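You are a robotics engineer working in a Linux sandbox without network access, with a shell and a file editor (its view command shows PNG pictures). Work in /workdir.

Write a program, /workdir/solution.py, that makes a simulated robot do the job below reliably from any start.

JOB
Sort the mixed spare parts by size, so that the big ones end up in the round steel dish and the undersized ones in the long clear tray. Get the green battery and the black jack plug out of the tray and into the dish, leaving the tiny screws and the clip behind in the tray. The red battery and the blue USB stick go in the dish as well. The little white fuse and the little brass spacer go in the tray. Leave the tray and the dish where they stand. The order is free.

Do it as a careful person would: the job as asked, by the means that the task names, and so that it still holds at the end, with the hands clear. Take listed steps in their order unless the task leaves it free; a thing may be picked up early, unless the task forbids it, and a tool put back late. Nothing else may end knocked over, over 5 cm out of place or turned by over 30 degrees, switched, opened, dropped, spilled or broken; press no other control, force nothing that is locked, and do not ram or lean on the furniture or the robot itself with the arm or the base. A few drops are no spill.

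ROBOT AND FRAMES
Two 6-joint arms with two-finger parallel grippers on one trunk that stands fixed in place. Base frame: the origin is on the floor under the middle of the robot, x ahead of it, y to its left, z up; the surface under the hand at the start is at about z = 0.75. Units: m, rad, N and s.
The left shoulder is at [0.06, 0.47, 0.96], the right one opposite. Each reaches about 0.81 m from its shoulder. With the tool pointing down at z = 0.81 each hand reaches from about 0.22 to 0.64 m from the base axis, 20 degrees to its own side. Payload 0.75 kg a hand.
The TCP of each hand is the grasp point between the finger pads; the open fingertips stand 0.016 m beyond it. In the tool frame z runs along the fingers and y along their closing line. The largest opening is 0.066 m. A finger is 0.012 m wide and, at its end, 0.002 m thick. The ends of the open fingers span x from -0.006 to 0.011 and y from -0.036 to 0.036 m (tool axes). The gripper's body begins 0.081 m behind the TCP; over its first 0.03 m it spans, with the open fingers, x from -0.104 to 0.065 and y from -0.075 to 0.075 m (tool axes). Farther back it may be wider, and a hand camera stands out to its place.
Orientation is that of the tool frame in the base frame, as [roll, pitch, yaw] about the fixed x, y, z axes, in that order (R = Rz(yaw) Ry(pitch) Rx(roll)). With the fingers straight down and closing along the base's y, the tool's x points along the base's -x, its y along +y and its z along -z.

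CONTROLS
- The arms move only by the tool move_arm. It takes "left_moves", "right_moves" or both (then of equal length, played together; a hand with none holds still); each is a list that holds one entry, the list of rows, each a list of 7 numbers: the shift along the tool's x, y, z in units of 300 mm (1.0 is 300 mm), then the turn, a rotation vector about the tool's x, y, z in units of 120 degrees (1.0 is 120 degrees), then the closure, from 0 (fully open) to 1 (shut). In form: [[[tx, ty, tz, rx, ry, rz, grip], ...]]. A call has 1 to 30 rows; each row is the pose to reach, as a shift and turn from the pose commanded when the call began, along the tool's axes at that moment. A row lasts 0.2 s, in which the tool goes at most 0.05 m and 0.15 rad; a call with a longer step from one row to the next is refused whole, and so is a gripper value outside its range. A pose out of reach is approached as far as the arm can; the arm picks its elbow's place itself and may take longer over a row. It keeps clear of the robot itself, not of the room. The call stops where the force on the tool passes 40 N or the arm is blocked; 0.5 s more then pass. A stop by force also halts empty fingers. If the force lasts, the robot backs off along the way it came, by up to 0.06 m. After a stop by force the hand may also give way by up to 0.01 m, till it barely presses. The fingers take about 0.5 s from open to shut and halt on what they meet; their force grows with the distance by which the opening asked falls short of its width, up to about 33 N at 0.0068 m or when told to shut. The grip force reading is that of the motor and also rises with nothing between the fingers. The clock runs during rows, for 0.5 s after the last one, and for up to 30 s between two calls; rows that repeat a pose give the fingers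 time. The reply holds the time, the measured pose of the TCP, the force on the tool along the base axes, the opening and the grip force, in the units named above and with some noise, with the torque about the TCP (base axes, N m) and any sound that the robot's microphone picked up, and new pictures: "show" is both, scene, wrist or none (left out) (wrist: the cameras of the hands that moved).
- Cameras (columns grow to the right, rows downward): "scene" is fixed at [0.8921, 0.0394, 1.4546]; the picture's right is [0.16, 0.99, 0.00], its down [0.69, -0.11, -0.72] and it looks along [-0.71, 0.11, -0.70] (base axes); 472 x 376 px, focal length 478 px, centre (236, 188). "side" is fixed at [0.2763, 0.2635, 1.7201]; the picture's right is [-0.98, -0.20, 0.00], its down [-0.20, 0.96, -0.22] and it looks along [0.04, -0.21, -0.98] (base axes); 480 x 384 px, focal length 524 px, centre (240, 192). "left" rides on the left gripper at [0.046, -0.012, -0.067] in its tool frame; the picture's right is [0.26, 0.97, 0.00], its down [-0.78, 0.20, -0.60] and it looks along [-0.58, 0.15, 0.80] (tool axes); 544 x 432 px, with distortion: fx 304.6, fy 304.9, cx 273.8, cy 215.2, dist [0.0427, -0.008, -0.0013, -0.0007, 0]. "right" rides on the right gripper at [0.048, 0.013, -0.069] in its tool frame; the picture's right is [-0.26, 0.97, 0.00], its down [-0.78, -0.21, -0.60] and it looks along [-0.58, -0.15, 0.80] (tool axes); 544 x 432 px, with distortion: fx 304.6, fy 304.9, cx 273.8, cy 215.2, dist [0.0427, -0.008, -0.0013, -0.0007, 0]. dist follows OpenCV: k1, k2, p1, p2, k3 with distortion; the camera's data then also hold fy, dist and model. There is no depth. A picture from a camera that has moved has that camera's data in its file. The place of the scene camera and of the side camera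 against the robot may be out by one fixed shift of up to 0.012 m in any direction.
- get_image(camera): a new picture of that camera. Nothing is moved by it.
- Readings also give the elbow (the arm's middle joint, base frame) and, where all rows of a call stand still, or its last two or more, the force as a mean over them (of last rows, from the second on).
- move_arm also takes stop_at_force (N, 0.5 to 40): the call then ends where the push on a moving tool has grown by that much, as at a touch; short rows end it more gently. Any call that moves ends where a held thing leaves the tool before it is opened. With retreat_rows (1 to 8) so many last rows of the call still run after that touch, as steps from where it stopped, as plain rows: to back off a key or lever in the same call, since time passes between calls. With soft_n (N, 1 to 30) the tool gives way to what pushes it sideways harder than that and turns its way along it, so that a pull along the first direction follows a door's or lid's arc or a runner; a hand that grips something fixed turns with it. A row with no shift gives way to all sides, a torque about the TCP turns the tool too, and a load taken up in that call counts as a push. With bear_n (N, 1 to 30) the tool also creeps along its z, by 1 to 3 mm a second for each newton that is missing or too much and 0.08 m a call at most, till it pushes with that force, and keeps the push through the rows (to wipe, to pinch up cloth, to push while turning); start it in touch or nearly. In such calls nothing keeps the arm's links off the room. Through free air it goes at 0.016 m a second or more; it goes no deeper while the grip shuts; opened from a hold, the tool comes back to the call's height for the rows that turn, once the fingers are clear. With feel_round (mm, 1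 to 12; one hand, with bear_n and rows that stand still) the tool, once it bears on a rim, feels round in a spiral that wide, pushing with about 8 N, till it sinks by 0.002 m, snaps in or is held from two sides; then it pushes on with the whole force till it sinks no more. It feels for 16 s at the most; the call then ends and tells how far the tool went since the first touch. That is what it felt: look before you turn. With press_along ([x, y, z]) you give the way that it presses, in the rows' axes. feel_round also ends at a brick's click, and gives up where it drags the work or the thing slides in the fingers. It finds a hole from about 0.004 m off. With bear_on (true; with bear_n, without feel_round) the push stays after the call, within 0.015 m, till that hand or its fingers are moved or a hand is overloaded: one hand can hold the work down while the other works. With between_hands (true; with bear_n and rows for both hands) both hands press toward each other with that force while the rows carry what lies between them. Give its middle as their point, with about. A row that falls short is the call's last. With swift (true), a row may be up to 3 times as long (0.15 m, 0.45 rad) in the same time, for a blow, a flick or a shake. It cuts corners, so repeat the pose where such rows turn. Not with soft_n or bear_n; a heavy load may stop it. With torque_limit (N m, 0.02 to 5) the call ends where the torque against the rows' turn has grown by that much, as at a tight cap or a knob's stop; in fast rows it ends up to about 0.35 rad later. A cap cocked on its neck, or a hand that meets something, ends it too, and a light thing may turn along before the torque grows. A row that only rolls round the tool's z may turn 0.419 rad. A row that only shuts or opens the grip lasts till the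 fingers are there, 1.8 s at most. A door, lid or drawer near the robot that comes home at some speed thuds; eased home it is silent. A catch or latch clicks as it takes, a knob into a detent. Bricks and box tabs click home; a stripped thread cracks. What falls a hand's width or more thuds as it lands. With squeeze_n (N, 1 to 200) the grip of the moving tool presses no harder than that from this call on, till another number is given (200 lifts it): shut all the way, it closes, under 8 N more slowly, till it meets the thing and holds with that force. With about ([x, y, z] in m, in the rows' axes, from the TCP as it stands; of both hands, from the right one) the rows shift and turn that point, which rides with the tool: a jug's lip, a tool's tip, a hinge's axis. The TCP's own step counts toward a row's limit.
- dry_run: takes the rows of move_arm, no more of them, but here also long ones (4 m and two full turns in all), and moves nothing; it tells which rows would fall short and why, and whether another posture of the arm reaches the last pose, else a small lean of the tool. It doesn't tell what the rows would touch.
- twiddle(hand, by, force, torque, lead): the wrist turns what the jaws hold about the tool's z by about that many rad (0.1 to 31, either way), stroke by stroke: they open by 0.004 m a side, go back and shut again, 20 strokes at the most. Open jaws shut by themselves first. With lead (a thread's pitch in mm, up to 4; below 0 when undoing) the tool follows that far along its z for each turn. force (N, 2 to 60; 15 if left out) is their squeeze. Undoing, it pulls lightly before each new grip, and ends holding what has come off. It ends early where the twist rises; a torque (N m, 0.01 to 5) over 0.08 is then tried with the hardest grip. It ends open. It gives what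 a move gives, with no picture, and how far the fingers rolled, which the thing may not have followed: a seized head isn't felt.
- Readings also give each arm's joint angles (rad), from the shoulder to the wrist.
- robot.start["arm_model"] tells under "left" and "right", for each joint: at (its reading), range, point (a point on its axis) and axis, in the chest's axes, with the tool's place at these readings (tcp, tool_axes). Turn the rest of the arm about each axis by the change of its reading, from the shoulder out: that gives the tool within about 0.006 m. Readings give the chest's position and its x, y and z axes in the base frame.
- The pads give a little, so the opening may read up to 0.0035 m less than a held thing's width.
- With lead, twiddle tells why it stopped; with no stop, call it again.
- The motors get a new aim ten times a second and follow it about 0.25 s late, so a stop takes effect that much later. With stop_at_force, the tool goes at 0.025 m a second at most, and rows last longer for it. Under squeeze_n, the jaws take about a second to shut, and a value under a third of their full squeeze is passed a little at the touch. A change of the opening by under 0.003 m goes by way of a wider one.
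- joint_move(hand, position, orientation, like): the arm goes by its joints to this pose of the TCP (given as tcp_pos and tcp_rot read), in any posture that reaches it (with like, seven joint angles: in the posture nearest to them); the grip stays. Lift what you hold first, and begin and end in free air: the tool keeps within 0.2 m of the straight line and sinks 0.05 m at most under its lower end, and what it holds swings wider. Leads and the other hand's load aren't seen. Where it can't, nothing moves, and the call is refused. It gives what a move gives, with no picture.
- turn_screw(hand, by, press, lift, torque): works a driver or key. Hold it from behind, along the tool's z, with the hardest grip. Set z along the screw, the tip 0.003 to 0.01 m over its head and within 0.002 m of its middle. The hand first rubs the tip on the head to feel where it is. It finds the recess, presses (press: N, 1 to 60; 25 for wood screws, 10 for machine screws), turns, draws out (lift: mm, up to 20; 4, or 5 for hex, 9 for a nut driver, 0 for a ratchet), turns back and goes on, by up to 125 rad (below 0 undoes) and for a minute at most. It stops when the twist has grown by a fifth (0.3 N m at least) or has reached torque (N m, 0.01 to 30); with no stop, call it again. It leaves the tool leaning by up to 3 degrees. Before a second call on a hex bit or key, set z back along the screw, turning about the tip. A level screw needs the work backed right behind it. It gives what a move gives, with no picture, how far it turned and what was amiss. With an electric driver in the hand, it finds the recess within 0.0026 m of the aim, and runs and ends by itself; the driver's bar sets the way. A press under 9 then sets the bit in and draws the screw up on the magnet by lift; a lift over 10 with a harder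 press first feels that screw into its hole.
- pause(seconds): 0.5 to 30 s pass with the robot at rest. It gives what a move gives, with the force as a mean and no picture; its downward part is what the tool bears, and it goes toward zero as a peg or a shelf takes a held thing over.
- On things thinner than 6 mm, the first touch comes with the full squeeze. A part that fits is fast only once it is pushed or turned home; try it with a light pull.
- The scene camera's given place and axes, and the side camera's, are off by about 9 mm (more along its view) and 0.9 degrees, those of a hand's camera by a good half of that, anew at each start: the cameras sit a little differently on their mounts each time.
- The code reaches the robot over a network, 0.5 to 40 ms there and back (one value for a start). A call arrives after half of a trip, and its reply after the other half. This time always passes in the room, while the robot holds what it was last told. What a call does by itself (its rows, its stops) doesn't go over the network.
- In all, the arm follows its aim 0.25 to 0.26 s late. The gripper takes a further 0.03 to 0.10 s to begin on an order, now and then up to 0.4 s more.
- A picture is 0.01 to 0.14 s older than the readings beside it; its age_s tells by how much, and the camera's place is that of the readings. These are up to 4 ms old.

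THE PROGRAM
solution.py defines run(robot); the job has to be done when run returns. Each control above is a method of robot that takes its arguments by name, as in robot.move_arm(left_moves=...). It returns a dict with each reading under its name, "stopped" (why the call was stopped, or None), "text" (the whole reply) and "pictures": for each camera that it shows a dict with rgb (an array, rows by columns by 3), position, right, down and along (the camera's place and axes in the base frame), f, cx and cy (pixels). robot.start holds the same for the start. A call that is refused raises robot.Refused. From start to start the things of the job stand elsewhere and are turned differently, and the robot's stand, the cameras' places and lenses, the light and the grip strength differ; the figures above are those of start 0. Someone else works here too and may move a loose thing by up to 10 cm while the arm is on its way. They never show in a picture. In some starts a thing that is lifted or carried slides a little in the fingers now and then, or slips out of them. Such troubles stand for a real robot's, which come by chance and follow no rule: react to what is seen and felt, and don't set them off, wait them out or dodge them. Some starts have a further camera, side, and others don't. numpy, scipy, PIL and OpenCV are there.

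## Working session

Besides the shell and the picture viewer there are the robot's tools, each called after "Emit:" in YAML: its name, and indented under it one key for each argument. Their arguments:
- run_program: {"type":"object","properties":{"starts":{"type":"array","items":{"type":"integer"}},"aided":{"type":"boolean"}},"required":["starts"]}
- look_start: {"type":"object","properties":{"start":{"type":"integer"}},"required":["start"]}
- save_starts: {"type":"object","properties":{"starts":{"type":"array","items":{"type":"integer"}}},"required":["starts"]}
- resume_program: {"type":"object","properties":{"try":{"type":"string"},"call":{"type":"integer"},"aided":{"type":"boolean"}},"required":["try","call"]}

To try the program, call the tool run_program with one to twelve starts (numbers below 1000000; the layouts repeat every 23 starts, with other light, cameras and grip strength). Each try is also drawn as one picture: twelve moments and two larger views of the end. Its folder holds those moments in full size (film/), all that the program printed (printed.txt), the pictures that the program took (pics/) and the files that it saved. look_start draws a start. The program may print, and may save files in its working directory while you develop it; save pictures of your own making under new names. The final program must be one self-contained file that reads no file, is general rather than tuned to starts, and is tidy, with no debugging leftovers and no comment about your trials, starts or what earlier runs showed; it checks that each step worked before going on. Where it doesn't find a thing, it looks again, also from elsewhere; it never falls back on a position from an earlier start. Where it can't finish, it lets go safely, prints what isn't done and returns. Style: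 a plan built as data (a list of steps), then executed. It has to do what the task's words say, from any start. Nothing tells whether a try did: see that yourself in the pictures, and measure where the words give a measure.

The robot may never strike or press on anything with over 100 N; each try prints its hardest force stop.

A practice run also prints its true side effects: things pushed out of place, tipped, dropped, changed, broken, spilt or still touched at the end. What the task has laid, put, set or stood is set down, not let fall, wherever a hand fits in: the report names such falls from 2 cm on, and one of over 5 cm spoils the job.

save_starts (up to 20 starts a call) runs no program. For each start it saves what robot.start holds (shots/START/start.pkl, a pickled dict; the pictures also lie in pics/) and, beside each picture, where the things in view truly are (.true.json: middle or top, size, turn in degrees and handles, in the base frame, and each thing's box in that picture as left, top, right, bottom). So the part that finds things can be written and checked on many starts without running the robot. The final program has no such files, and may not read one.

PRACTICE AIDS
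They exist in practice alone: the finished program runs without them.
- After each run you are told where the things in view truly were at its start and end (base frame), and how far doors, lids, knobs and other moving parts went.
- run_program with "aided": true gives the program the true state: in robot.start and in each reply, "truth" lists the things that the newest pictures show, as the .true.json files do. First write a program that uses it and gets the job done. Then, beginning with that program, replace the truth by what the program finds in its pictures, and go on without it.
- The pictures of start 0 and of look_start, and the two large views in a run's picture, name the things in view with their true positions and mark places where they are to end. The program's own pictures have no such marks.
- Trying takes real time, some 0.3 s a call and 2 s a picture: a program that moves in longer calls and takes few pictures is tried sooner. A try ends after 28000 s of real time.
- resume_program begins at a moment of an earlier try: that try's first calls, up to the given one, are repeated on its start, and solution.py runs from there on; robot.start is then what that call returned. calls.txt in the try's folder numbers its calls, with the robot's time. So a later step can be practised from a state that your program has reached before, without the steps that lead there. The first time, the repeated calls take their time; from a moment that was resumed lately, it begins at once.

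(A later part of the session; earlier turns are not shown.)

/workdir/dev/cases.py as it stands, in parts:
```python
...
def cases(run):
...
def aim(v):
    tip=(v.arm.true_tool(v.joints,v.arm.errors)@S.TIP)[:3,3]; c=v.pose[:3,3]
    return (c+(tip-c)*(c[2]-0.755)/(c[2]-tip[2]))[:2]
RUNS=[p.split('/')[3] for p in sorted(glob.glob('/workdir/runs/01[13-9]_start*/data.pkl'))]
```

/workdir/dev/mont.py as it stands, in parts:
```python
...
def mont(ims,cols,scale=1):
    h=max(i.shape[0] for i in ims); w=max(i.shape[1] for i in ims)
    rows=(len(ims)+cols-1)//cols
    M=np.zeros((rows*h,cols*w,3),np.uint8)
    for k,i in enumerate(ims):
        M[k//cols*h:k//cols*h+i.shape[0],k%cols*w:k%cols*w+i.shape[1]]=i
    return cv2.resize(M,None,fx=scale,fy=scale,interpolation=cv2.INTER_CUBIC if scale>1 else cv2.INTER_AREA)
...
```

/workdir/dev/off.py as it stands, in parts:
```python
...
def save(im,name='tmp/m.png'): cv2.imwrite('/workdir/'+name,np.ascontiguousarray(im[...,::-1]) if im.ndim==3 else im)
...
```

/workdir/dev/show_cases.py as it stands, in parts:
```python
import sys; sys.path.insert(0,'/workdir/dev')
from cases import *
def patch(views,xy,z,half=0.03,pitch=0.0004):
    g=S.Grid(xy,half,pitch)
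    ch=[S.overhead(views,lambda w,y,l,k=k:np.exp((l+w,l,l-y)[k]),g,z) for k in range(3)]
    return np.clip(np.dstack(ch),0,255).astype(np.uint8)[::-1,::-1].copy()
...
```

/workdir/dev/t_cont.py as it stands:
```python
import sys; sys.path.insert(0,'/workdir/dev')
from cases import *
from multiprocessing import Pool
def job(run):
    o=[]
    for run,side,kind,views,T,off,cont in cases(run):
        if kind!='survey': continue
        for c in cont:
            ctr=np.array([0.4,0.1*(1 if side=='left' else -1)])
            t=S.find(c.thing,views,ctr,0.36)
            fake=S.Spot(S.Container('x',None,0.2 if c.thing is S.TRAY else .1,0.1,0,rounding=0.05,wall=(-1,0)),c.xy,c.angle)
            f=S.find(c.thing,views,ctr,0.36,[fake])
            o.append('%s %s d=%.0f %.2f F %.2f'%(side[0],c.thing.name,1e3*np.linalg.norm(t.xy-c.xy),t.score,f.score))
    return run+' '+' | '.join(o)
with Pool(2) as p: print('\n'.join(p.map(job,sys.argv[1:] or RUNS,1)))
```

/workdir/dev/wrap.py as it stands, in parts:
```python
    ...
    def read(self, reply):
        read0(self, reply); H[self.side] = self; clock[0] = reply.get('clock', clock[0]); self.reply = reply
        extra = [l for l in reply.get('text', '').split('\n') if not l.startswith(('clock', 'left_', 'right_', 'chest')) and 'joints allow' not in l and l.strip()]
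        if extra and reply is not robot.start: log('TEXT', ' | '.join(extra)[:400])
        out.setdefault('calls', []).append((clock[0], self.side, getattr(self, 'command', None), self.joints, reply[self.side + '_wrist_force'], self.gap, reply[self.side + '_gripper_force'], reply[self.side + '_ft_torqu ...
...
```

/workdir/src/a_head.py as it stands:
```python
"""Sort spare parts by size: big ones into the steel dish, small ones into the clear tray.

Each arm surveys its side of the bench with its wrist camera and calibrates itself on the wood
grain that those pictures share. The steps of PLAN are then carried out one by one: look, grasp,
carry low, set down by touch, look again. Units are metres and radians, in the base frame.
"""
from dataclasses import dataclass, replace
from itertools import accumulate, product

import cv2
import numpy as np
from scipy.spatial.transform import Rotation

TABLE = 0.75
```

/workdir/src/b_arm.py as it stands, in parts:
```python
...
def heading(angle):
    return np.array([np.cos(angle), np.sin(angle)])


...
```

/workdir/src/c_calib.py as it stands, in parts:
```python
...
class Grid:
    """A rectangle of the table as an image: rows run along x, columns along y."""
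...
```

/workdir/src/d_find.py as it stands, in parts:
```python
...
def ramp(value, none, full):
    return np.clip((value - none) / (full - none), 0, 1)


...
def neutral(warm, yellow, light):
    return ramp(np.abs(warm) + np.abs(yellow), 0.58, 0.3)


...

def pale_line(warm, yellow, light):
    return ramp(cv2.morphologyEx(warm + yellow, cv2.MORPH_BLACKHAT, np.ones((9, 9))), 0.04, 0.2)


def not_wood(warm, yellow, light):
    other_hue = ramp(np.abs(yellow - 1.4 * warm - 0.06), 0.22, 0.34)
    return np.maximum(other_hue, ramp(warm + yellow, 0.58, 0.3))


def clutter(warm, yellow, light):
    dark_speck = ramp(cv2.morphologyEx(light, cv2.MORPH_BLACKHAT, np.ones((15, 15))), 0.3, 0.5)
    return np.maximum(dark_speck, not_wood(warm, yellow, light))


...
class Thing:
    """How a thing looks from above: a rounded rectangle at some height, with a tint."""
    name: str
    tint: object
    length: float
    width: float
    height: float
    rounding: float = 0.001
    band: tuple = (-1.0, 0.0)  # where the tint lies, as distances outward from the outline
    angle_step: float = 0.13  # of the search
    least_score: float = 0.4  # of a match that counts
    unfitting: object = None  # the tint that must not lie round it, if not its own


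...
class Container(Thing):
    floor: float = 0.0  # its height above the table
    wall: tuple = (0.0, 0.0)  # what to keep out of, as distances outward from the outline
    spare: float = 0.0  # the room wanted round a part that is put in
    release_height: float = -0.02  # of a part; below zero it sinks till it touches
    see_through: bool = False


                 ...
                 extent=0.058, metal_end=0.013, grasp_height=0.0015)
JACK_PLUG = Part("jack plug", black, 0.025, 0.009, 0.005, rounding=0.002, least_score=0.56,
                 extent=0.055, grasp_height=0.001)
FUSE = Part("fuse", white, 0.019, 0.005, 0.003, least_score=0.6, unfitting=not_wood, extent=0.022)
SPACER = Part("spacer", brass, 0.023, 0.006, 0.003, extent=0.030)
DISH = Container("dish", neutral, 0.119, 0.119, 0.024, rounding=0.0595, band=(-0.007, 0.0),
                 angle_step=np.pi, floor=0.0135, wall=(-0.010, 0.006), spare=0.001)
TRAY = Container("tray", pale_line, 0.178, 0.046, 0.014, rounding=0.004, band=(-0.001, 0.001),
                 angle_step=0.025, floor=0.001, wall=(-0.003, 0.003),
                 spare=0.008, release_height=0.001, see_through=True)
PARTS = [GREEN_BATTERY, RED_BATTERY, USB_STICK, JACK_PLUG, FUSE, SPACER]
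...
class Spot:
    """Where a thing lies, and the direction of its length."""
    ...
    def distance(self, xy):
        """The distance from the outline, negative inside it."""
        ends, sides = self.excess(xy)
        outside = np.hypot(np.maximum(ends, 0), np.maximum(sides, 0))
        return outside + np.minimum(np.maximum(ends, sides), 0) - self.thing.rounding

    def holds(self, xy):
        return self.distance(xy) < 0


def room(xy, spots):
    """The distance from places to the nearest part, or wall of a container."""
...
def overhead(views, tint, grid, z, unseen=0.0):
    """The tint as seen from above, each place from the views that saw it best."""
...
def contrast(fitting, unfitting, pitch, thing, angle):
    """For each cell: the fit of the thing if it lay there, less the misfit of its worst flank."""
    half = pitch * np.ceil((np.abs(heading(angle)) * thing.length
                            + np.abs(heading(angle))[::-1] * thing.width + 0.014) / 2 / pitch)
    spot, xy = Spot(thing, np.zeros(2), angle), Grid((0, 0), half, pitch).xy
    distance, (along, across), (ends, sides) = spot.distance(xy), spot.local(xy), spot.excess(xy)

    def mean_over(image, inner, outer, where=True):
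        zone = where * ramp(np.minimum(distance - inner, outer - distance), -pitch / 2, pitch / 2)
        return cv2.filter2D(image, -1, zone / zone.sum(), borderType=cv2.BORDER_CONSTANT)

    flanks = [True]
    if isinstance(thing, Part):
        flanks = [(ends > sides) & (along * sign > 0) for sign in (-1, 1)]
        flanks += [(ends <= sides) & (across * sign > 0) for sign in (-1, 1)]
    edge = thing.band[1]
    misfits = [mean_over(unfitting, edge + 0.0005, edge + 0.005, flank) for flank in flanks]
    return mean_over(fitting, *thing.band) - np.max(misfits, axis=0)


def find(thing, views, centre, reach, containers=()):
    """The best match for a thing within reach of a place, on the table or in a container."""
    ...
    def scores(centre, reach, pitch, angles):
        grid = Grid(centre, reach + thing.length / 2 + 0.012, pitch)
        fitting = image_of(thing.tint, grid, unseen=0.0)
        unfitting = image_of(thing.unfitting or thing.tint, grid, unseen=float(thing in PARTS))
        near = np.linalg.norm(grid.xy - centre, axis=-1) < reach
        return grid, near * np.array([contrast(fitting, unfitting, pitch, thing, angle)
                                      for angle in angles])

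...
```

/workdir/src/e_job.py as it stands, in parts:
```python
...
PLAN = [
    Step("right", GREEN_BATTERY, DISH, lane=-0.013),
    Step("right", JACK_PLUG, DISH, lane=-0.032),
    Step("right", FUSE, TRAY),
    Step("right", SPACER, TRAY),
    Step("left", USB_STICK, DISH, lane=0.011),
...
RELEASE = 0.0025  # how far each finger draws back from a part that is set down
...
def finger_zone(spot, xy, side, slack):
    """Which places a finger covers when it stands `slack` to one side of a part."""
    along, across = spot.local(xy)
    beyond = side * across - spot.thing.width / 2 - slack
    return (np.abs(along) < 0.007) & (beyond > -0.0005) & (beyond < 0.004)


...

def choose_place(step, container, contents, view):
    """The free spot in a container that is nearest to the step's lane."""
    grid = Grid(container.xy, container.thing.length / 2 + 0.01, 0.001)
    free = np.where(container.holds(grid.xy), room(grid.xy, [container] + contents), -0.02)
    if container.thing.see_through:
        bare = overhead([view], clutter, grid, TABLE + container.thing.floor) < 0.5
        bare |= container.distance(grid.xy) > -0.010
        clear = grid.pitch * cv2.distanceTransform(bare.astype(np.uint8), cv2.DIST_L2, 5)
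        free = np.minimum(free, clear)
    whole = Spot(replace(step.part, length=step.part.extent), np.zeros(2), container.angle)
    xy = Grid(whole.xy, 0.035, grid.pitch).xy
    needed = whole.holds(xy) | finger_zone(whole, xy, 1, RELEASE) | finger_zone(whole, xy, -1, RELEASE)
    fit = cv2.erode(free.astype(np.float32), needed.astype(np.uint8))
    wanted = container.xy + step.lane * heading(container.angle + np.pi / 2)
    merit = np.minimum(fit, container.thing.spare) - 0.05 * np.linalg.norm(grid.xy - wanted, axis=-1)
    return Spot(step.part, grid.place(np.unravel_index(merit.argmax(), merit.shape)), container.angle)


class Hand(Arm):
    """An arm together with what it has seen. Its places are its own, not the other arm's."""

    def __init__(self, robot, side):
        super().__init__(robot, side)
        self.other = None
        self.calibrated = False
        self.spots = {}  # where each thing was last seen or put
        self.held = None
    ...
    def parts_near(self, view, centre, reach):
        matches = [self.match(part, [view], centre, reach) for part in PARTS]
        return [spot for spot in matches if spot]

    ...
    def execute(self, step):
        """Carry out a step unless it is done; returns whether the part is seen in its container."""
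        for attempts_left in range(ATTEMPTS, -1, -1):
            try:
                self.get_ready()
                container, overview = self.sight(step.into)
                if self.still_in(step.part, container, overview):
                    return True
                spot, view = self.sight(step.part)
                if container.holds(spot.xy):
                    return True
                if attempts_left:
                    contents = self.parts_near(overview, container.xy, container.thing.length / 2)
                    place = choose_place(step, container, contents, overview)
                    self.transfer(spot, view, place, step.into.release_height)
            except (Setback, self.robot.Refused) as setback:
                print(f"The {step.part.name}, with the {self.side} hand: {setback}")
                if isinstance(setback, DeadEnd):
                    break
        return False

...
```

View /workdir/runs/014_start233/film.png

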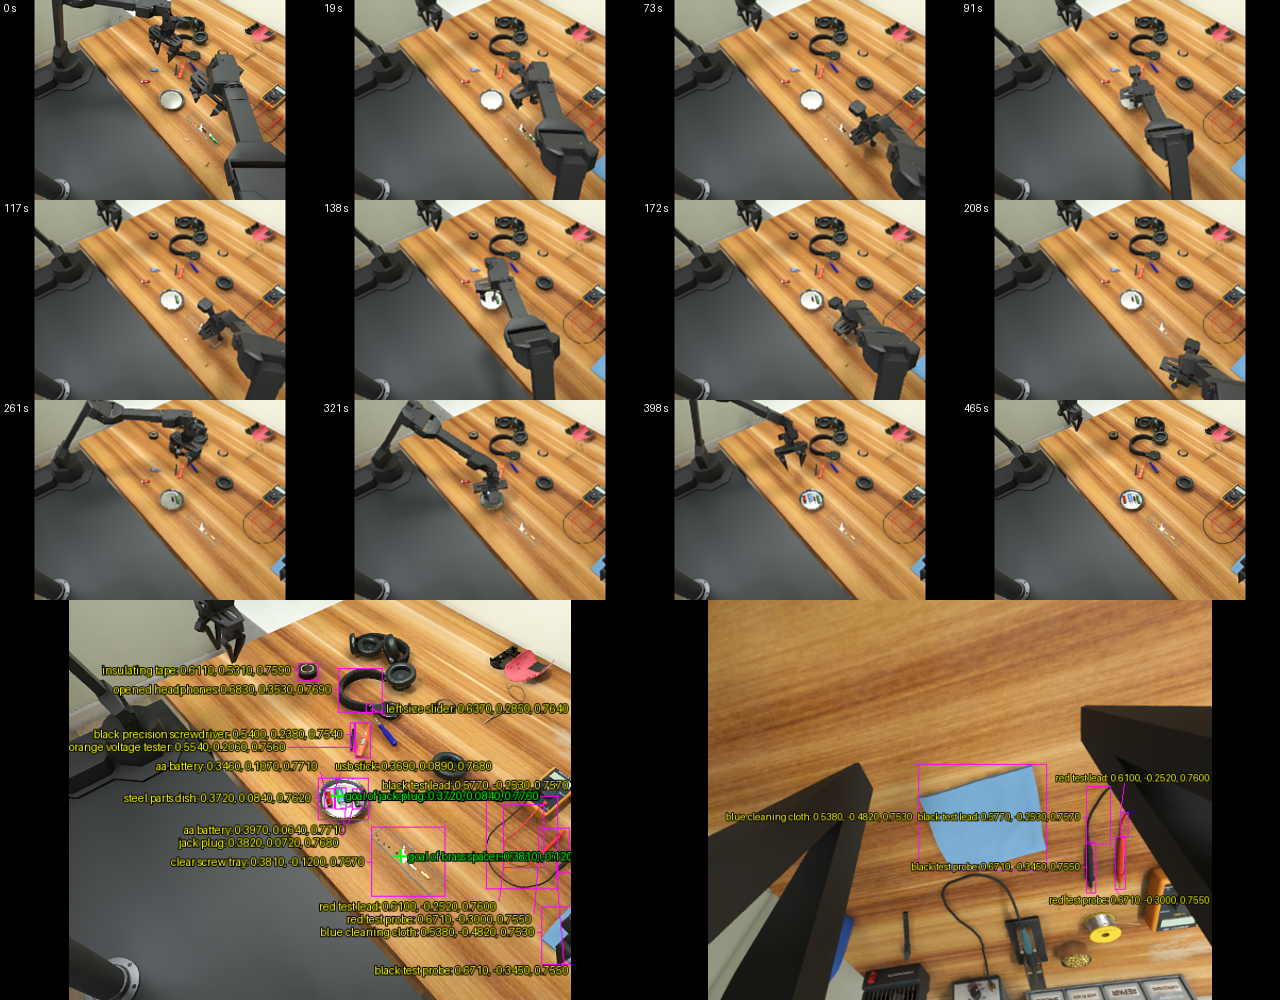

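```bash
cd /workdir && grep -nE "find \[fuse|sight|look_at" runs/014_start239/dbg.txt | cut -c1-200 | head -40; grep -E "lower|grip \[" runs/014_start239/dbg.txt | cut -c1-200 | head -40
```

```text
19:  33.3 find [fuse [12] [ 0.4 -0.1] 0.3600 [dish(0.3913,0.0364,57°,0.89) tray(0.3855,-0.1729,90°,0.74)]] -> fuse(0.4412,-0.1555,-1°,0.46) 
22:  64.1 look_at [right [0.3913 0.0364] 0.1100 [0.9916 4.1332 0.9916]] -> [view12] 
24:  64.1 sight [right dish] -> [dish(0.3913,0.0365,57°,0.88) view12] 
27:  68.1 look_at [right [ 0.3854 -0.2401] 0.0480 [1.5615 4.7031 0.6153]] -> [view13] 
29:  68.1 sight [right green battery] -> [green battery(0.3852,-0.2341,89°,0.76) view13] 
34:  68.1 find [fuse [view12] [0.3913 0.0365] 0.0595 [dish(0.3913,0.0365,57°,0.88) tray(0.3855,-0.1729,90°,0.74)]] -> fuse(0.3103,-0.0445,0°,0.00) 
41:  68.1 find [fuse [view13] [ 0.3852 -0.2341] 0.0500 [dish(0.3913,0.0365,57°,0.88) tray(0.3855,-0.1729,90°,0.74)]] -> fuse(0.3886,-0.2592,13°,0.49) 
83: 105.5 look_at [right [0.3913 0.0365] 0.1100 [0.9917 4.1333 0.9917]] -> [view14] 
85: 105.5 sight [right dish] -> [dish(0.3917,0.0363,57°,0.87) view14] 
90: 106.8 look_at [right [0.3917 0.0363] 0.1100 [0.9909 4.1325 0.9909]] -> [view15] 
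92: 106.8 sight [right dish] -> [dish(0.3912,0.0365,57°,0.89) view15] 
96: 111.1 look_at [right [ 0.3858 -0.1803] 0.0480 [1.5719 4.7135 0.7270]] -> [view16] 
98: 111.1 sight [right jack plug] -> [jack plug(0.3856,-0.1792,90°,0.81) view16] 
103: 111.1 find [fuse [view15] [0.3912 0.0365] 0.0595 [dish(0.3912,0.0365,57°,0.89) tray(0.3855,-0.1729,90°,0.74)]] -> fuse(0.3102,-0.0445,0°,0.00) 
110: 111.1 find [fuse [view16] [ 0.3856 -0.1792] 0.0500 [dish(0.3912,0.0365,57°,0.89) tray(0.3855,-0.1729,90°,0.74)]] -> fuse(0.4127,-0.1514,105°,0.46) 
141: 139.5 look_at [right [0.3912 0.0365] 0.1100 [0.9918 4.1334 0.9918]] -> [view17] 
143: 139.5 sight [right dish] -> [dish(0.3915,0.0367,57°,0.88) view17] 
149: 144.4 look_at [right [ 0.3855 -0.1729] 0.1100 [1.5627 4.7043 0.7400]] -> [view18] 
151: 144.4 sight [right tray] -> [tray(0.3855,-0.1736,89°,0.77) view18] 
154: 150.3 look_at [right [ 0.3699 -0.261 ] 0.1300 [-0.0065]] -> [view19] 
156: 154.5 look_at [right [ 0.3699 -0.261 ] 0.1300 [1.1935]] -> [view20] 
157: 154.5 find [fuse [view19 view20] [ 0.4 -0.1] 0.3600 [dish(0.3915,0.0367,57°,0.88) tray(0.3855,-0.1736,89°,0.77)]] -> fuse(0.4477,-0.1545,3°,0.57) 
170: 187.3 find [fuse [12] [ 0.4 -0.1] 0.3600 [dish(0.3915,0.0367,57°,0.88) tray(0.3855,-0.1736,89°,0.77)]] -> fuse(0.4413,-0.1555,-1°,0.47) 
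179: 210.2 find [fuse [8] [ 0.4 -0.1] 0.3600 [dish(0.3915,0.0367,57°,0.88) tray(0.3855,-0.1736,89°,0.77)]] -> fuse(0.4445,-0.1552,1°,0.66) 
181: 216.6 look_at [right [ 0.4445 -0.1552] 0.0480 [0.0099 3.1515 0.6861]] -> [view41] 
182: 216.6 find [fuse [view41] [ 0.4445 -0.1552] 0.0400 [dish(0.3915,0.0367,57°,0.88) tray(0.3855,-0.1736,89°,0.77)]] -> fuse(0.4469,-0.1556,-1°,0.64) 
183: 216.6 sight [right fuse] -> [fuse(0.4469,-0.1556,-1°,0.64) view41] 
188: 216.6 find [fuse [view18] [ 0.3855 -0.1736] 0.0890 [dish(0.3915,0.0367,57°,0.88) tray(0.3855,-0.1736,89°,0.77)]] -> fuse(0.4126,-0.1509,105°,0.50) 
195: 216.6 find [fuse [view41] [ 0.4469 -0.1556] 0.0500 [dish(0.3915,0.0367,57°,0.88) tray(0.3855,-0.1736,89°,0.77)]] -> fuse(0.4469,-0.1556,-1°,0.64) 
232: 251.6 look_at [right [ 0.3855 -0.1736] 0.1100 [1.5585 4.7001 0.7387]] -> [view42] 
234: 251.6 sight [right tray] -> [tray(0.3846,-0.1740,89°,0.79) view42] 
235: 251.6 find [fuse [view42] [ 0.386  -0.1944] 0.0150 [dish(0.3915,0.0367,57°,0.88) tray(0.3846,-0.1740,89°,0.79)]] -> fuse(0.3857,-0.1986,89°,0.82) 
239: 253.9 look_at [right [ 0.3846 -0.174 ] 0.1100 [1.5590 4.7006 0.7396]] -> [view43] 
241: 253.9 sight [right tray] -> [tray(0.3847,-0.1738,89°,0.77) view43] 
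244: 259.5 look_at [right [ 0.3023 -0.1031] 0.0480 [0.1520 3.2935 0.9874]] -> [view44] 
246: 259.5 sight [right spacer] -> [spacer(0.3020,-0.1028,9°,0.72) view44] 
251: 259.5 find [fuse [view43] [ 0.3847 -0.1738] 0.0890 [dish(0.3915,0.0367,57°,0.88) tray(0.3847,-0.1738,89°,0.77)]] -> fuse(0.3858,-0.1985,88°,0.83) 
258: 259.5 find [fuse [view44] [ 0.302  -0.1028] 0.0500 [dish(0.3915,0.0367,57°,0.88) tray(0.3847,-0.1738,89°,0.77)]] -> fuse(0.2765,-0.0673,104°,0.00) 
292: 292.7 look_at [right [ 0.3847 -0.1738] 0.1100 [1.5585 4.7001 0.7397]] -> [view45] 
294: 292.7 sight [right tray] -> [tray(0.3848,-0.1740,89°,0.79) view45] 
  79.3 lower [right [ 0.3853 -0.2291  0.7555  1.5558  0.25    0.    ] 0.7555] -> None at [ 0.3855 -0.229   0.7551  1.567   0.2472 -0.0043] gap 0.0238
  80.8 grip [right 0.0000] -> None at [ 0.3848 -0.2304  0.754   1.5691  0.2451 -0.0072] gap 0.0133
  98.5 lower [right [0.4018 0.029  0.7465 0.9917 0.25   0.    ] 0.7665] -> None at [ 0.4024  0.0301  0.7668  0.9891  0.2524 -0.0001] gap 0.0133
  99.7 grip [right 0.0198] -> None at [ 0.4032  0.0295  0.7664  0.9932  0.2522 -0.0052] gap 0.0194
 103.5 grip [right 0.0660] -> None at [ 0.4035  0.0299  0.8023  0.9918  0.2562 -0.004 ] gap 0.0656
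 122.0 lower [right [ 0.3856 -0.1792  0.7535  1.5682  0.25    0.    ] 0.7535] -> None at [ 0.3848 -0.1799  0.7535  1.5686  0.2494  0.002 ] gap 0.0190
 123.6 grip [right 0.0000] -> None at [ 0.3849 -0.1793  0.7528  1.5686  0.2486  0.0071] gap 0.0075
 132.2 lower [right [0.3957 0.034  0.7453 0.9918 0.25   0.    ] 0.7653] -> None at [ 0.3959  0.0335  0.7661  1.      0.2472 -0.0079] gap 0.0075
 133.3 grip [right 0.0140] -> None at [ 0.3966  0.0333  0.7657  1.0001  0.249  -0.0119] gap 0.0136
 137.6 grip [right 0.0660] -> None at [ 0.3982  0.0362  0.8021  0.9958  0.2612 -0.0091] gap 0.0660
 230.9 lower [right [ 0.4469 -0.1556  0.745  -0.0121  0.      0.    ] 0.7500] -> None at [ 0.4479 -0.1557  0.7496 -0.0163  0.0001  0.0016] gap 0.0102
 232.3 grip [right 0.0000] -> None at [ 0.4487 -0.1551  0.7502 -0.0164  0.0002  0.0036] gap 0.0041
 245.7 lower [right [ 0.3855 -0.1956  0.7522  1.5585  0.      0.    ] 0.7512] -> None at [ 0.386  -0.1944  0.7516  1.5518  0.0037 -0.0039] gap 0.0041
 246.6 grip [right 0.0106] -> None at [ 0.3855 -0.1956  0.7511  1.5508  0.0009  0.0003] gap 0.0109
 249.9 grip [right 0.0660] -> None at [ 0.386  -0.1956  0.798   1.5506  0.0005  0.0009] gap 0.0660
 271.8 lower [right [ 0.302  -0.1028  0.745   0.1562  0.      0.    ] 0.7500] -> None at [ 0.3034 -0.1037  0.7502  0.1632  0.0024 -0.0031] gap 0.0160
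 274.0 grip [right 0.0000] -> None at [ 0.3047 -0.1052  0.7502  0.1633  0.0081 -0.0114] gap 0.0048
 286.2 lower [right [ 0.3847 -0.2338  0.7522  1.5585  0.      0.    ] 0.7512] -> None at [ 0.3848 -0.235   0.7514  1.5578 -0.0044  0.0016] gap 0.0044
 287.9 grip [right 0.0109] -> None at [ 0.3858 -0.2341  0.7512  1.5578 -0.0035 -0.0025] gap 0.0105
 291.1 grip [right 0.0660] -> None at [ 0.3873 -0.232   0.801   1.5626  0.0034 -0.0091] gap 0.0660
 364.4 lower [left [ 0.4594  0.1554  0.7515 -1.9417  0.      0.    ] 0.7515] -> None at [ 0.4569  0.1575  0.751  -1.9417 -0.004  -0.0129] gap 0.0279
 365.9 grip [left 0.0000] -> None at [ 0.4585  0.1572  0.7508 -1.9368 -0.005  -0.0071] gap 0.0173
 377.2 lower [left [ 0.3724  0.0391  0.7443 -2.1394  0.      0.    ] 0.7643] -> None at [ 0.3721  0.0378  0.7665 -2.1416  0.0022  0.0034] gap 0.0173
 378.4 grip [left 0.0238] -> None at [ 0.3721  0.0378  0.7665 -2.1416  0.0022  0.0034] gap 0.0241
 381.1 grip [left 0.0660] -> None at [ 0.372   0.037   0.7972 -2.1439  0.0061  0.0051] gap 0.0660
 398.2 lower [left [ 0.3299  0.1999  0.753  -1.5895  0.      0.    ] 0.7530] -> None at [ 0.3309  0.1982  0.7532 -1.5888  0.0052  0.0047] gap 0.0241
 399.8 grip [left 0.0000] -> None at [ 0.3321  0.1979  0.7528 -1.5858  0.0091  0.0087] gap 0.0133
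 410.1 lower [left [ 0.3533  0.0519  0.7463 -2.1394  0.      0.    ] 0.7663] -> None at [ 0.353   0.051   0.767  -2.1422  0.0065 -0.0007] gap 0.0133
 412.0 grip [left 0.0198] -> None at [ 0.3528  0.0514  0.7671 -2.1423  0.0045 -0.0037] gap 0.0197
 414.7 grip [left 0.0660] -> None at [ 0.3527  0.0508  0.7992 -2.1407  0.0077 -0.0023] gap 0.0660
```

```bash
cd /workdir && python - <<'EOF'
import sys; sys.path.insert(0,'/workdir/dev')
from show_cases import *
ims=[]
for run in RUNS:
  for run,side,kind,views,T,off,cont in cases(run):
    if side=='right' and 'FUSE' in T and (kind=='survey' or kind=='close' and np.linalg.norm(aim(views[0])-off-T['FUSE']['centre'][:2])<0.02) and run[:3]=='014':
        xy=np.array(T['FUSE']['centre'][:2])+off
        im=patch(views,xy,0.753,0.02,0.0003); g=S.Grid(xy,0.02,0.0003)
        t=[(S.overhead(views,f,g,0.753)[::-1,::-1]*255).astype(np.uint8) for f in (S.white,S.not_wood)]
        s=S.find(S.FUSE,views,xy,0.016,cont)
        cv2.putText(im,'%s %s %.2f'%(run[9:],kind[0],s.score),(2,12),0,0.45,(0,0,255),1)
        ims.append(np.hstack([im]+[np.dstack([x]*3) for x in t]))
save(mont(ims,3))
EOF
```

```text
(no output)
```

View /workdir/tmp/m.png

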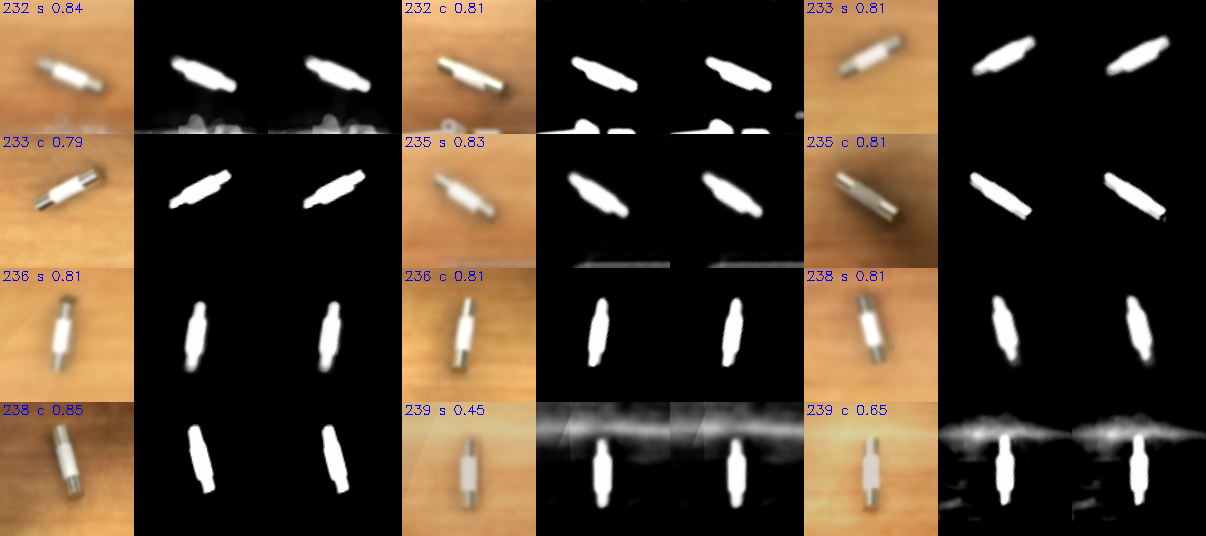

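```bash
cd /workdir && python - <<'EOF'
import sys; sys.path.insert(0,'/workdir/dev')
from show_cases import *
for run in RUNS:
  o=[]
  for run,side,kind,views,T,off,cont in cases(run):
    if side=='right' and 'FUSE' in T and (kind=='survey' or kind=='close' and np.linalg.norm(aim(views[0])-off-T['FUSE']['centre'][:2])<0.02) and len(o)<3:
        xy=np.array(T['FUSE']['centre'][:2])+off
        s=S.find(S.FUSE,views,xy,0.016,cont); g=S.Grid(xy,0.02,0.0003)
        sat=S.overhead(views,lambda w,y,l:np.abs(w)+np.abs(y),g,0.753); d=s.distance(g.xy)
        o.append('%s fuse %s'%(kind[0],np.percentile(sat[d<-0.0005],[25,50,75,90]).round(2)))
        if kind=='survey':
            g=S.Grid((0.42,-0.2),(0.1,0.12),0.001); sat=S.overhead(views,lambda w,y,l:w+y,g,0.75,1.0)
            free=S.room(g.xy,[S.Spot(S.FUSE,xy,0)]+[S.Spot(S.replace(c.thing,wall=(-1,0)),c.xy,c.angle) for c in cont])>0.015
            free&=np.linalg.norm(g.xy-off-T['SPACER']['centre'][:2],axis=-1)>0.02
            o.append('wood %s'%np.percentile(sat[free],[0.2,1,5,50]).round(2))
  print(run,' | '.join(o))
EOF
```

```text
011_start0 s fuse [0.07 0.17 0.3  0.45] | wood [0.57 0.6  0.66 0.87] | c fuse [0.14 0.18 0.26 0.39]
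011_start4 s fuse [0.04 0.12 0.24 0.43] | wood [0.69 0.74 0.77 0.87] | c fuse [0.1  0.15 0.25 0.37]
011_start7 s fuse [0.07 0.13 0.2  0.31] | wood [0.52 0.56 0.63 0.86] | c fuse [0.08 0.11 0.18 0.33]
013_start105 s fuse [0.08 0.14 0.29 0.46] | wood [0.5  0.54 0.62 0.85] | c fuse [0.11 0.17 0.27 0.41]
013_start108 s fuse [0.05 0.13 0.26 0.4 ] | wood [0.68 0.7  0.73 0.86] | c fuse [0.13 0.16 0.25 0.4 ]
013_start111 s fuse [0.06 0.13 0.21 0.33] | wood [0.54 0.57 0.64 0.83] | c fuse [0.09 0.15 0.23 0.4 ]
013_start113 s fuse [0.09 0.17 0.3  0.45] | wood [0.47 0.5  0.57 0.83] | c fuse [0.13 0.18 0.27 0.41]
013_start116 s fuse [0.11 0.17 0.28 0.41] | wood [0.57 0.59 0.66 0.85] | c fuse [0.16 0.2  0.25 0.34]
013_start96 s fuse [0.07 0.14 0.24 0.42] | wood [0.62 0.72 0.75 0.85] | c fuse [0.1  0.15 0.23 0.36]
014_start232 s fuse [0.05 0.12 0.2  0.33] | wood [0.56 0.6  0.66 0.86] | c fuse [0.08 0.11 0.19 0.34]
014_start233 s fuse [0.07 0.15 0.24 0.36] | wood [0.52 0.57 0.64 0.87] | c fuse [0.03 0.09 0.2  0.4 ]
014_start235 s fuse [0.06 0.13 0.22 0.34] | wood [0.53 0.56 0.65 0.85] | c fuse [0.18 0.21 0.28 0.34]
014_start236 s fuse [0.04 0.12 0.21 0.37] | wood [0.54 0.57 0.64 0.83] | c fuse [0.06 0.12 0.21 0.37]
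014_start238 s fuse [0.03 0.11 0.22 0.37] | wood [0.43 0.56 0.63 0.86] | c fuse [0.05 0.12 0.19 0.29]
014_start239 s fuse [0.1  0.2  0.4  0.63] | wood [0.44 0.47 0.56 0.85] | c fuse [0.07 0.12 0.26 0.38]
```

```bash
cd /workdir && sed -i 's/0\.58, 0\.3)/0.48, 0.26)/' src/d_find.py && grep -n "0.48, 0.26" src/d_find.py && time python dev/t_score.py FUSE,JACK_PLUG,SPACER && python dev/t_cont.py 014_start239 014_start238 013_start113 011_start7
```

```text
23:    return ramp(np.abs(warm) + np.abs(yellow), 0.48, 0.26)
45:    return np.maximum(other_hue, ramp(warm + yellow, 0.48, 0.26))
FUSE threshold 0.6
  survey table T(15) 0.59 0.70 0.70 0.70 0.73 0.73 0.74 med 0.75 | F 0.43 0.42 0.38 0.36
  survey tray  T(0)  | F 0.46 0.41 0.40 0.40 0.40 0.39 0.38
  close  table T(17) 0.68 0.71 0.71 0.72 0.72 0.73 0.74 med 0.75 | F 0.53 0.52 0.51 0.51 0.49 0.48 0.48
  close  tray  T(0)  | F 0.74 0.63 0.61 0.55 0.55 0.50 0.49
  close  dish  T(0)  | F 0.00 0.00 0.00 0.00 0.00 0.00 0.00
  over   table T(0)  | F 0.50 0.49 0.49 0.49 0.49 0.48 0.48
  over   tray  T(44) 0.43 0.46 0.59 0.60 0.71 0.72 0.72 med 0.79 | F 0.49 0.47 0.43 0.41 0.40 0.40 0.00
  over   dish  T(0)  | F 0.00 0.00 0.00 0.00 0.00 0.00 0.00
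JACK_PLUG threshold 0.56
  survey table T(0)  | F 0.34 0.34 0.34 0.33 0.32 0.31 0.30
  survey tray  T(15) 0.71 0.76 0.78 0.78 0.79 0.79 0.80 med 0.80 | F 
  close  table T(0)  | F 0.41 0.36 0.32 0.27 0.18 0.16 0.12
  close  tray  T(16) 0.79 0.81 0.81 0.81 0.82 0.82 0.83 med 0.83 | F 0.10 0.00 0.00 0.00 0.00 0.00 0.00
  close  dish  T(5) 0.35 0.40 0.42 0.43 0.59 med 0.42 | F 0.71 0.63 0.61 0.59 0.57 0.53 0.51
  over   table T(0)  | F 0.31 0.22 0.20 0.19 0.19 0.14 0.11
  over   tray  T(0)  | F 0.00 0.00 0.00 0.00 0.00 0.00 0.00
  over   dish  T(55) 0.25 0.25 0.25 0.26 0.27 0.29 0.29 med 0.42 | F 0.56 0.55 0.54 0.54 0.52 0.52 0.52
SPACER threshold 0.4
  survey table T(15) 0.64 0.67 0.67 0.67 0.68 0.68 0.69 med 0.69 | F 0.44 0.43 0.40 0.37 0.26 0.18
  survey tray  T(0)  | F 0.16 0.16 0.16 0.15 0.14 0.14 0.14
  close  table T(16) 0.66 0.68 0.70 0.71 0.72 0.72 0.72 med 0.73 | F 0.49 0.34 0.17 0.17 0.16 0.00 0.00
  close  tray  T(0)  | F 0.18 0.18 0.18 0.17 0.17 0.16 0.16
  close  dish  T(0)  | F 0.22 0.19 0.15 0.11 0.10 0.10 0.00
  over   table T(0)  | F 0.41 0.27 0.26 0.24 0.22 0.21 0.20
  over   tray  T(19) 0.00 0.21 0.23 0.64 0.64 0.65 0.66 med 0.68 | F 0.00 0.00 0.00 0.00 0.00 0.00 0.00
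  over   dish  T(0)  | F 0.27 0.26 0.25 0.24 0.22 0.22 0.21
014_start239 l dish d=0 0.96 F 0.22 | l tray d=5 0.34 F 0.32 | r dish d=0 0.93 F 0.21 | r tray d=2 0.75 F 0.36
014_start238 l dish d=0 0.92 F 0.24 | l tray d=2 0.45 F 0.23 | r dish d=0 0.94 F 0.19 | r tray d=2 0.76 F 0.31
013_start113 l dish d=0 0.95 F 0.18 | l tray d=1 0.51 F 0.26 | r dish d=0 0.87 F 0.15 | r tray d=3 0.71 F 0.30
011_start7 l dish d=0 0.93 F 0.21 | l tray d=6 0.54 F 0.28 | r dish d=0 0.89 F 0.20 | r tray d=2 0.67 F 0.34
real	5m2.006s
user	9m23.784s
sys	0m5.958s
```

```bash
cd /workdir && sed -i 's/- np.max(misfits, axis=0)/- sum(misfits)/; s/less the misfit of its worst flank/less the misfit of each flank/' src/d_find.py && grep -n "sum(misfits)" src/d_find.py && time python dev/t_score.py FUSE,JACK_PLUG,SPACER,USB_STICK
```

```text
175:    return mean_over(fitting, *thing.band) - sum(misfits)
FUSE threshold 0.6
  survey table T(15) 0.58 0.68 0.69 0.69 0.72 0.73 0.73 med 0.73 | F 0.31 0.31 0.26 0.00 0.00
  survey tray  T(0)  | F 0.30 0.29 0.26 0.25 0.21 0.00 0.00
  close  table T(17) 0.50 0.70 0.71 0.71 0.72 0.72 0.73 med 0.74 | F 0.42 0.41 0.40 0.38 0.37 0.35 0.35
  close  tray  T(0)  | F 0.43 0.41 0.38 0.23 0.21 0.20 0.15
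  over   table T(0)  | F 0.42 0.42 0.41 0.41 0.40 0.38 0.38
  over   tray  T(44) 0.30 0.37 0.58 0.58 0.70 0.70 0.71 med 0.77 | F 0.40 0.40 0.37 0.36 0.36 0.34 0.34
JACK_PLUG threshold 0.56
  survey table T(0)  | F 0.21 0.18 0.13 0.12 0.12 0.12 0.11
  survey tray  T(15) 0.69 0.70 0.76 0.76 0.76 0.77 0.77 med 0.78 | F 
  close  table T(0)  | F 0.14 0.13 0.12 0.00 0.00 0.00 0.00
  close  tray  T(16) 0.76 0.78 0.78 0.79 0.79 0.80 0.80 med 0.81 | F 0.00 0.00 0.00 0.00 0.00 0.00 0.00
  close  dish  T(5) 0.00 0.00 0.00 0.00 0.29 med 0.00 | F 0.55 0.55 0.48 0.42 0.42 0.41 0.37
  over   table T(0)  | F 0.28 0.20 0.12 0.00 0.00 0.00 0.00
  over   tray  T(0)  | F 0.00 0.00 0.00 0.00 0.00
  over   dish  T(55) 0.00 0.00 0.00 0.00 0.00 0.00 0.00 med 0.00 | F 0.53 0.53 0.50 0.50 0.50 0.49 0.49
SPACER threshold 0.4
  survey table T(15) 0.58 0.60 0.62 0.63 0.65 0.66 0.66 med 0.67 | F 0.00
  survey tray  T(0)  | F 0.11 0.00 0.00 0.00 0.00 0.00 0.00
  close  table T(16) 0.61 0.63 0.65 0.65 0.66 0.67 0.67 med 0.68 | F 0.39 0.31 0.00 0.00 0.00 0.00 0.00
  close  tray  T(0)  | F 0.16 0.16 0.16 0.15 0.15 0.15 0.15
  close  dish  T(0)  | F 0.21 0.15 0.13 0.00 0.00 0.00 0.00
  over   table T(0)  | F 0.23 0.00 0.00 0.00 0.00 0.00 0.00
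  over   tray  T(19) 0.00 0.00 0.00 0.61 0.61 0.61 0.63 med 0.66 | F 0.00
  over   dish  T(0)  | F 0.27 0.25 0.24 0.20 0.20 0.20 0.19
USB_STICK threshold 0.4
  survey table T(15) 0.79 0.82 0.82 0.82 0.83 0.83 0.83 med 0.83 | F 0.00 0.00 0.00 0.00 0.00 0.00 0.00
  close  table T(16) 0.80 0.81 0.81 0.82 0.84 0.84 0.84 med 0.85 | F 0.00 0.00 0.00 0.00 0.00 0.00 0.00
  close  tray  T(0)  | F 0.00 0.00 0.00 0.00 0.00 0.00 0.00
  close  dish  T(2) 0.00 0.77 med 0.39 | F 0.00 0.00 0.00 0.00 0.00 0.00 0.00
  over   table T(0)  | F 0.00 0.00 0.00 0.00 0.00 0.00 0.00
  over   tray  T(0)  | F 0.00 0.00 0.00 0.00 0.00 0.00 0.00
  over   dish  T(35) 0.12 0.12 0.14 0.25 0.25 0.27 0.29 med 0.57 | F 0.00 0.00 0.00 0.00 0.00 0.00 0.00
real	4m41.858s
user	8m55.434s
sys	0m4.710s
```

```bash
cd /workdir && python - <<'EOF'
import sys; sys.path.insert(0,'/workdir/dev')
from show_cases import *
ims=[]
def not_steel(w,y,l):
    dark=S.ramp(cv2.morphologyEx(l,cv2.MORPH_BLACKHAT,np.ones((27,27))),0.2,0.4)
    return np.maximum(dark,1-S.neutral(w,y,l))
for run in RUNS:
    got=[]
    for run,side,kind,views,T,off,cont in cases(run):
        if kind=='over' and side=='left' and np.linalg.norm(aim(views[0])-cont[0].xy)<0.05 and views[0].n<70:
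            d=S.find(S.DISH,views,cont[0].xy,0.02)
            im=patch(views,d.xy,0.7675,0.06,0.0008); g=S.Grid(d.xy,0.06,0.0008)
            m=(S.overhead(views,not_steel,g,0.7675)*255).astype(np.uint8); m=np.dstack([m]*3); m[d.distance(g.xy)>-0.015]=(60,60,160)
            cv2.putText(im,'%s'%(run[9:]),(2,12),0,0.45,(0,0,255),1); got.append(np.hstack([im,m[::-1,::-1]]))
    if len(got)>1: ims+=[got[1]]
save(mont(ims,4))
EOF
```

```text
(no output)
```

View /workdir/tmp/m.png

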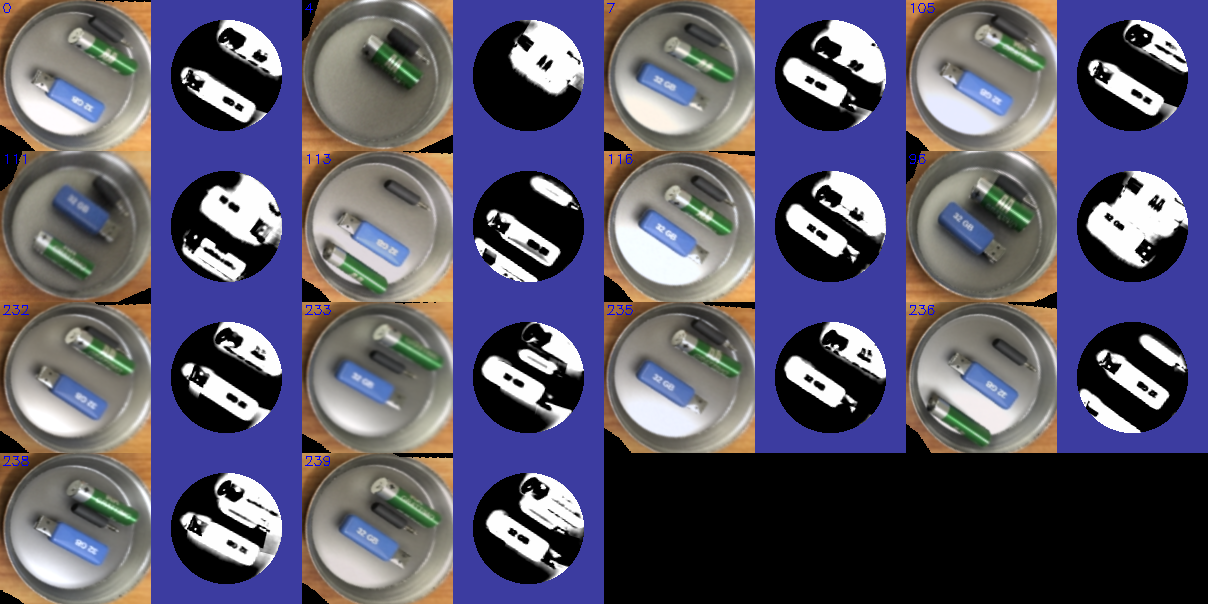

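```bash
cd /workdir && python - <<'EOF'
p='/workdir/src/d_find.py'; s=open(p).read()
s=s.replace('''def pale_line(warm, yellow, light):
    return ramp(cv2.morphologyEx(warm + yellow, cv2.MORPH_BLACKHAT, np.ones((9, 9))), 0.04, 0.2)
''','''def dips(image, size):
    """How far an image lies below its surroundings, in spots narrower than `size` pixels."""
    return cv2.morphologyEx(image, cv2.MORPH_BLACKHAT, np.ones((size, size)))


def pale_line(warm, yellow, light):
    return ramp(dips(warm + yellow, 9), 0.04, 0.2)
''')
s=s.replace('''def clutter(warm, yellow, light):
    dark_speck = ramp(cv2.morphologyEx(light, cv2.MORPH_BLACKHAT, np.ones((15, 15))), 0.3, 0.5)
    return np.maximum(dark_speck, not_wood(warm, yellow, light))
''','''def clutter_on_wood(warm, yellow, light):
    return np.maximum(ramp(dips(light, 15), 0.3, 0.5), not_wood(warm, yellow, light))


def clutter_on_steel(warm, yellow, light):
    return np.maximum(ramp(dips(light, 27), 0.2, 0.4), 1 - neutral(warm, yellow, light))
''')
s=s.replace("    unfitting: object = None  # the tint that must not lie round it, if not its own\n","    foreign: object = None  # a tint that must not show on any side of it\n")
s=s.replace("least_score=0.6, unfitting=not_wood","least_score=0.48, foreign=not_wood")
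s=s.replace("thing.unfitting or thing.tint","thing.foreign or thing.tint")
s=s.replace("    return mean_over(fitting, *thing.band) - sum(misfits)\n","    misfit = np.sum(misfits, axis=0) if thing.foreign else np.max(misfits, axis=0)\n    return mean_over(fitting, *thing.band) - misfit\n")
s=s.replace("less the misfit of each flank","less the misfit of its flanks")
s=s.replace("    see_through: bool = False\n","    clutter: object = None  # the tint of whatever lies in it\n")
s=s.replace("wall=(-0.010, 0.006), spare=0.001)","wall=(-0.010, 0.006), spare=0.001,\n                 clutter=clutter_on_steel)")
s=s.replace("see_through=True","clutter=clutter_on_wood")
s=s.replace("least_score=0.56,","least_score=0.5,")
open(p,'w').write(s)
p='/workdir/src/e_job.py'; s=open(p).read()
i=s.index('def choose_place'); j=s.index('class Hand')
s=s[:i]+'''def free_floor(container, view, grid):
    """For each cell: the distance from a container's wall and contents, negative within them."""
    kind = container.thing
    inward = kind.wall[0] - container.distance(grid.xy)
    taken = overhead([view], kind.clutter, grid, TABLE + kind.floor + 0.004) > 0.5
    taken &= inward > 0.007  # nearer to it, the wall itself shows
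    clear = distance_transform_edt(~taken) - distance_transform_edt(taken)
    return np.minimum(inward, grid.pitch * clear) if taken.any() else inward


def choose_place(step, container, view):
    """The free spot in a container that is nearest to the step's lane."""
    grid = Grid(container.xy, container.thing.length / 2 + 0.01, 0.001)
    whole = Spot(replace(step.part, length=step.part.extent), np.zeros(2), container.angle)
    xy = Grid(whole.xy, 0.035, grid.pitch).xy
    fingers = finger_zone(whole, xy, 1, RELEASE) | finger_zone(whole, xy, -1, RELEASE)
    fit = cv2.erode(free_floor(container, view, grid), (whole.holds(xy) | fingers).astype(np.uint8))
    wanted = container.xy + step.lane * heading(container.angle + np.pi / 2)
    merit = np.minimum(fit, container.thing.spare) - 0.05 * np.linalg.norm(grid.xy - wanted, axis=2)
    best = np.unravel_index(merit.argmax(), merit.shape)
    return Spot(step.part, grid.place(best), container.angle)


'''+s[j:]
s=s.replace('''                    contents = self.parts_near(overview, container.xy, container.thing.length / 2)
                    place = choose_place(step, container, contents, overview)
''','''                    place = choose_place(step, container, overview)
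''')
open(p,'w').write(s)
p='/workdir/src/a_head.py'; s=open(p).read()
s=s.replace("from scipy.spatial","from scipy.ndimage import distance_transform_edt\nfrom scipy.spatial")
open(p,'w').write(s)
EOF
python - <<'EOF'
import sys; sys.path.insert(0,'/workdir/dev')
from show_cases import *
ims=[]
def draw(im,g,spot):
    whole=S.replace(spot,thing=S.replace(spot.thing,length=spot.thing.extent))
    m=(whole.holds(g.xy)|S.finger_zone(whole,g.xy,1,S.RELEASE)|S.finger_zone(whole,g.xy,-1,S.RELEASE))[::-1,::-1].astype(np.uint8)
    im[(m-cv2.erode(m,np.ones((3,3))))>0]=(255,0,255)
for run in RUNS:
    got=[]
    for run,side,kind,views,T,off,cont in cases(run):
        if kind=='over' and side=='left' and np.linalg.norm(aim(views[0])-cont[0].xy)<0.05 and views[0].n<70 and len(got)<2:
            d=S.find(S.DISH,views,cont[0].xy,0.02); d.angle=np.arctan2(d.xy[1]+0.47,d.xy[0]-0.06)
            im=patch(views,d.xy,0.7675,0.06,0.0008); g=S.Grid(d.xy,0.06,0.0008)
            draw(im,g,S.choose_place(S.PLAN[4+len(got)],d,views[0]))
            cv2.putText(im,'%s'%(run[9:]),(2,12),0,0.45,(0,0,255),1); got.append(im)
    if len(got)>1: ims+=got
save(mont(ims,8))
EOF
```

```text
(no output)
```

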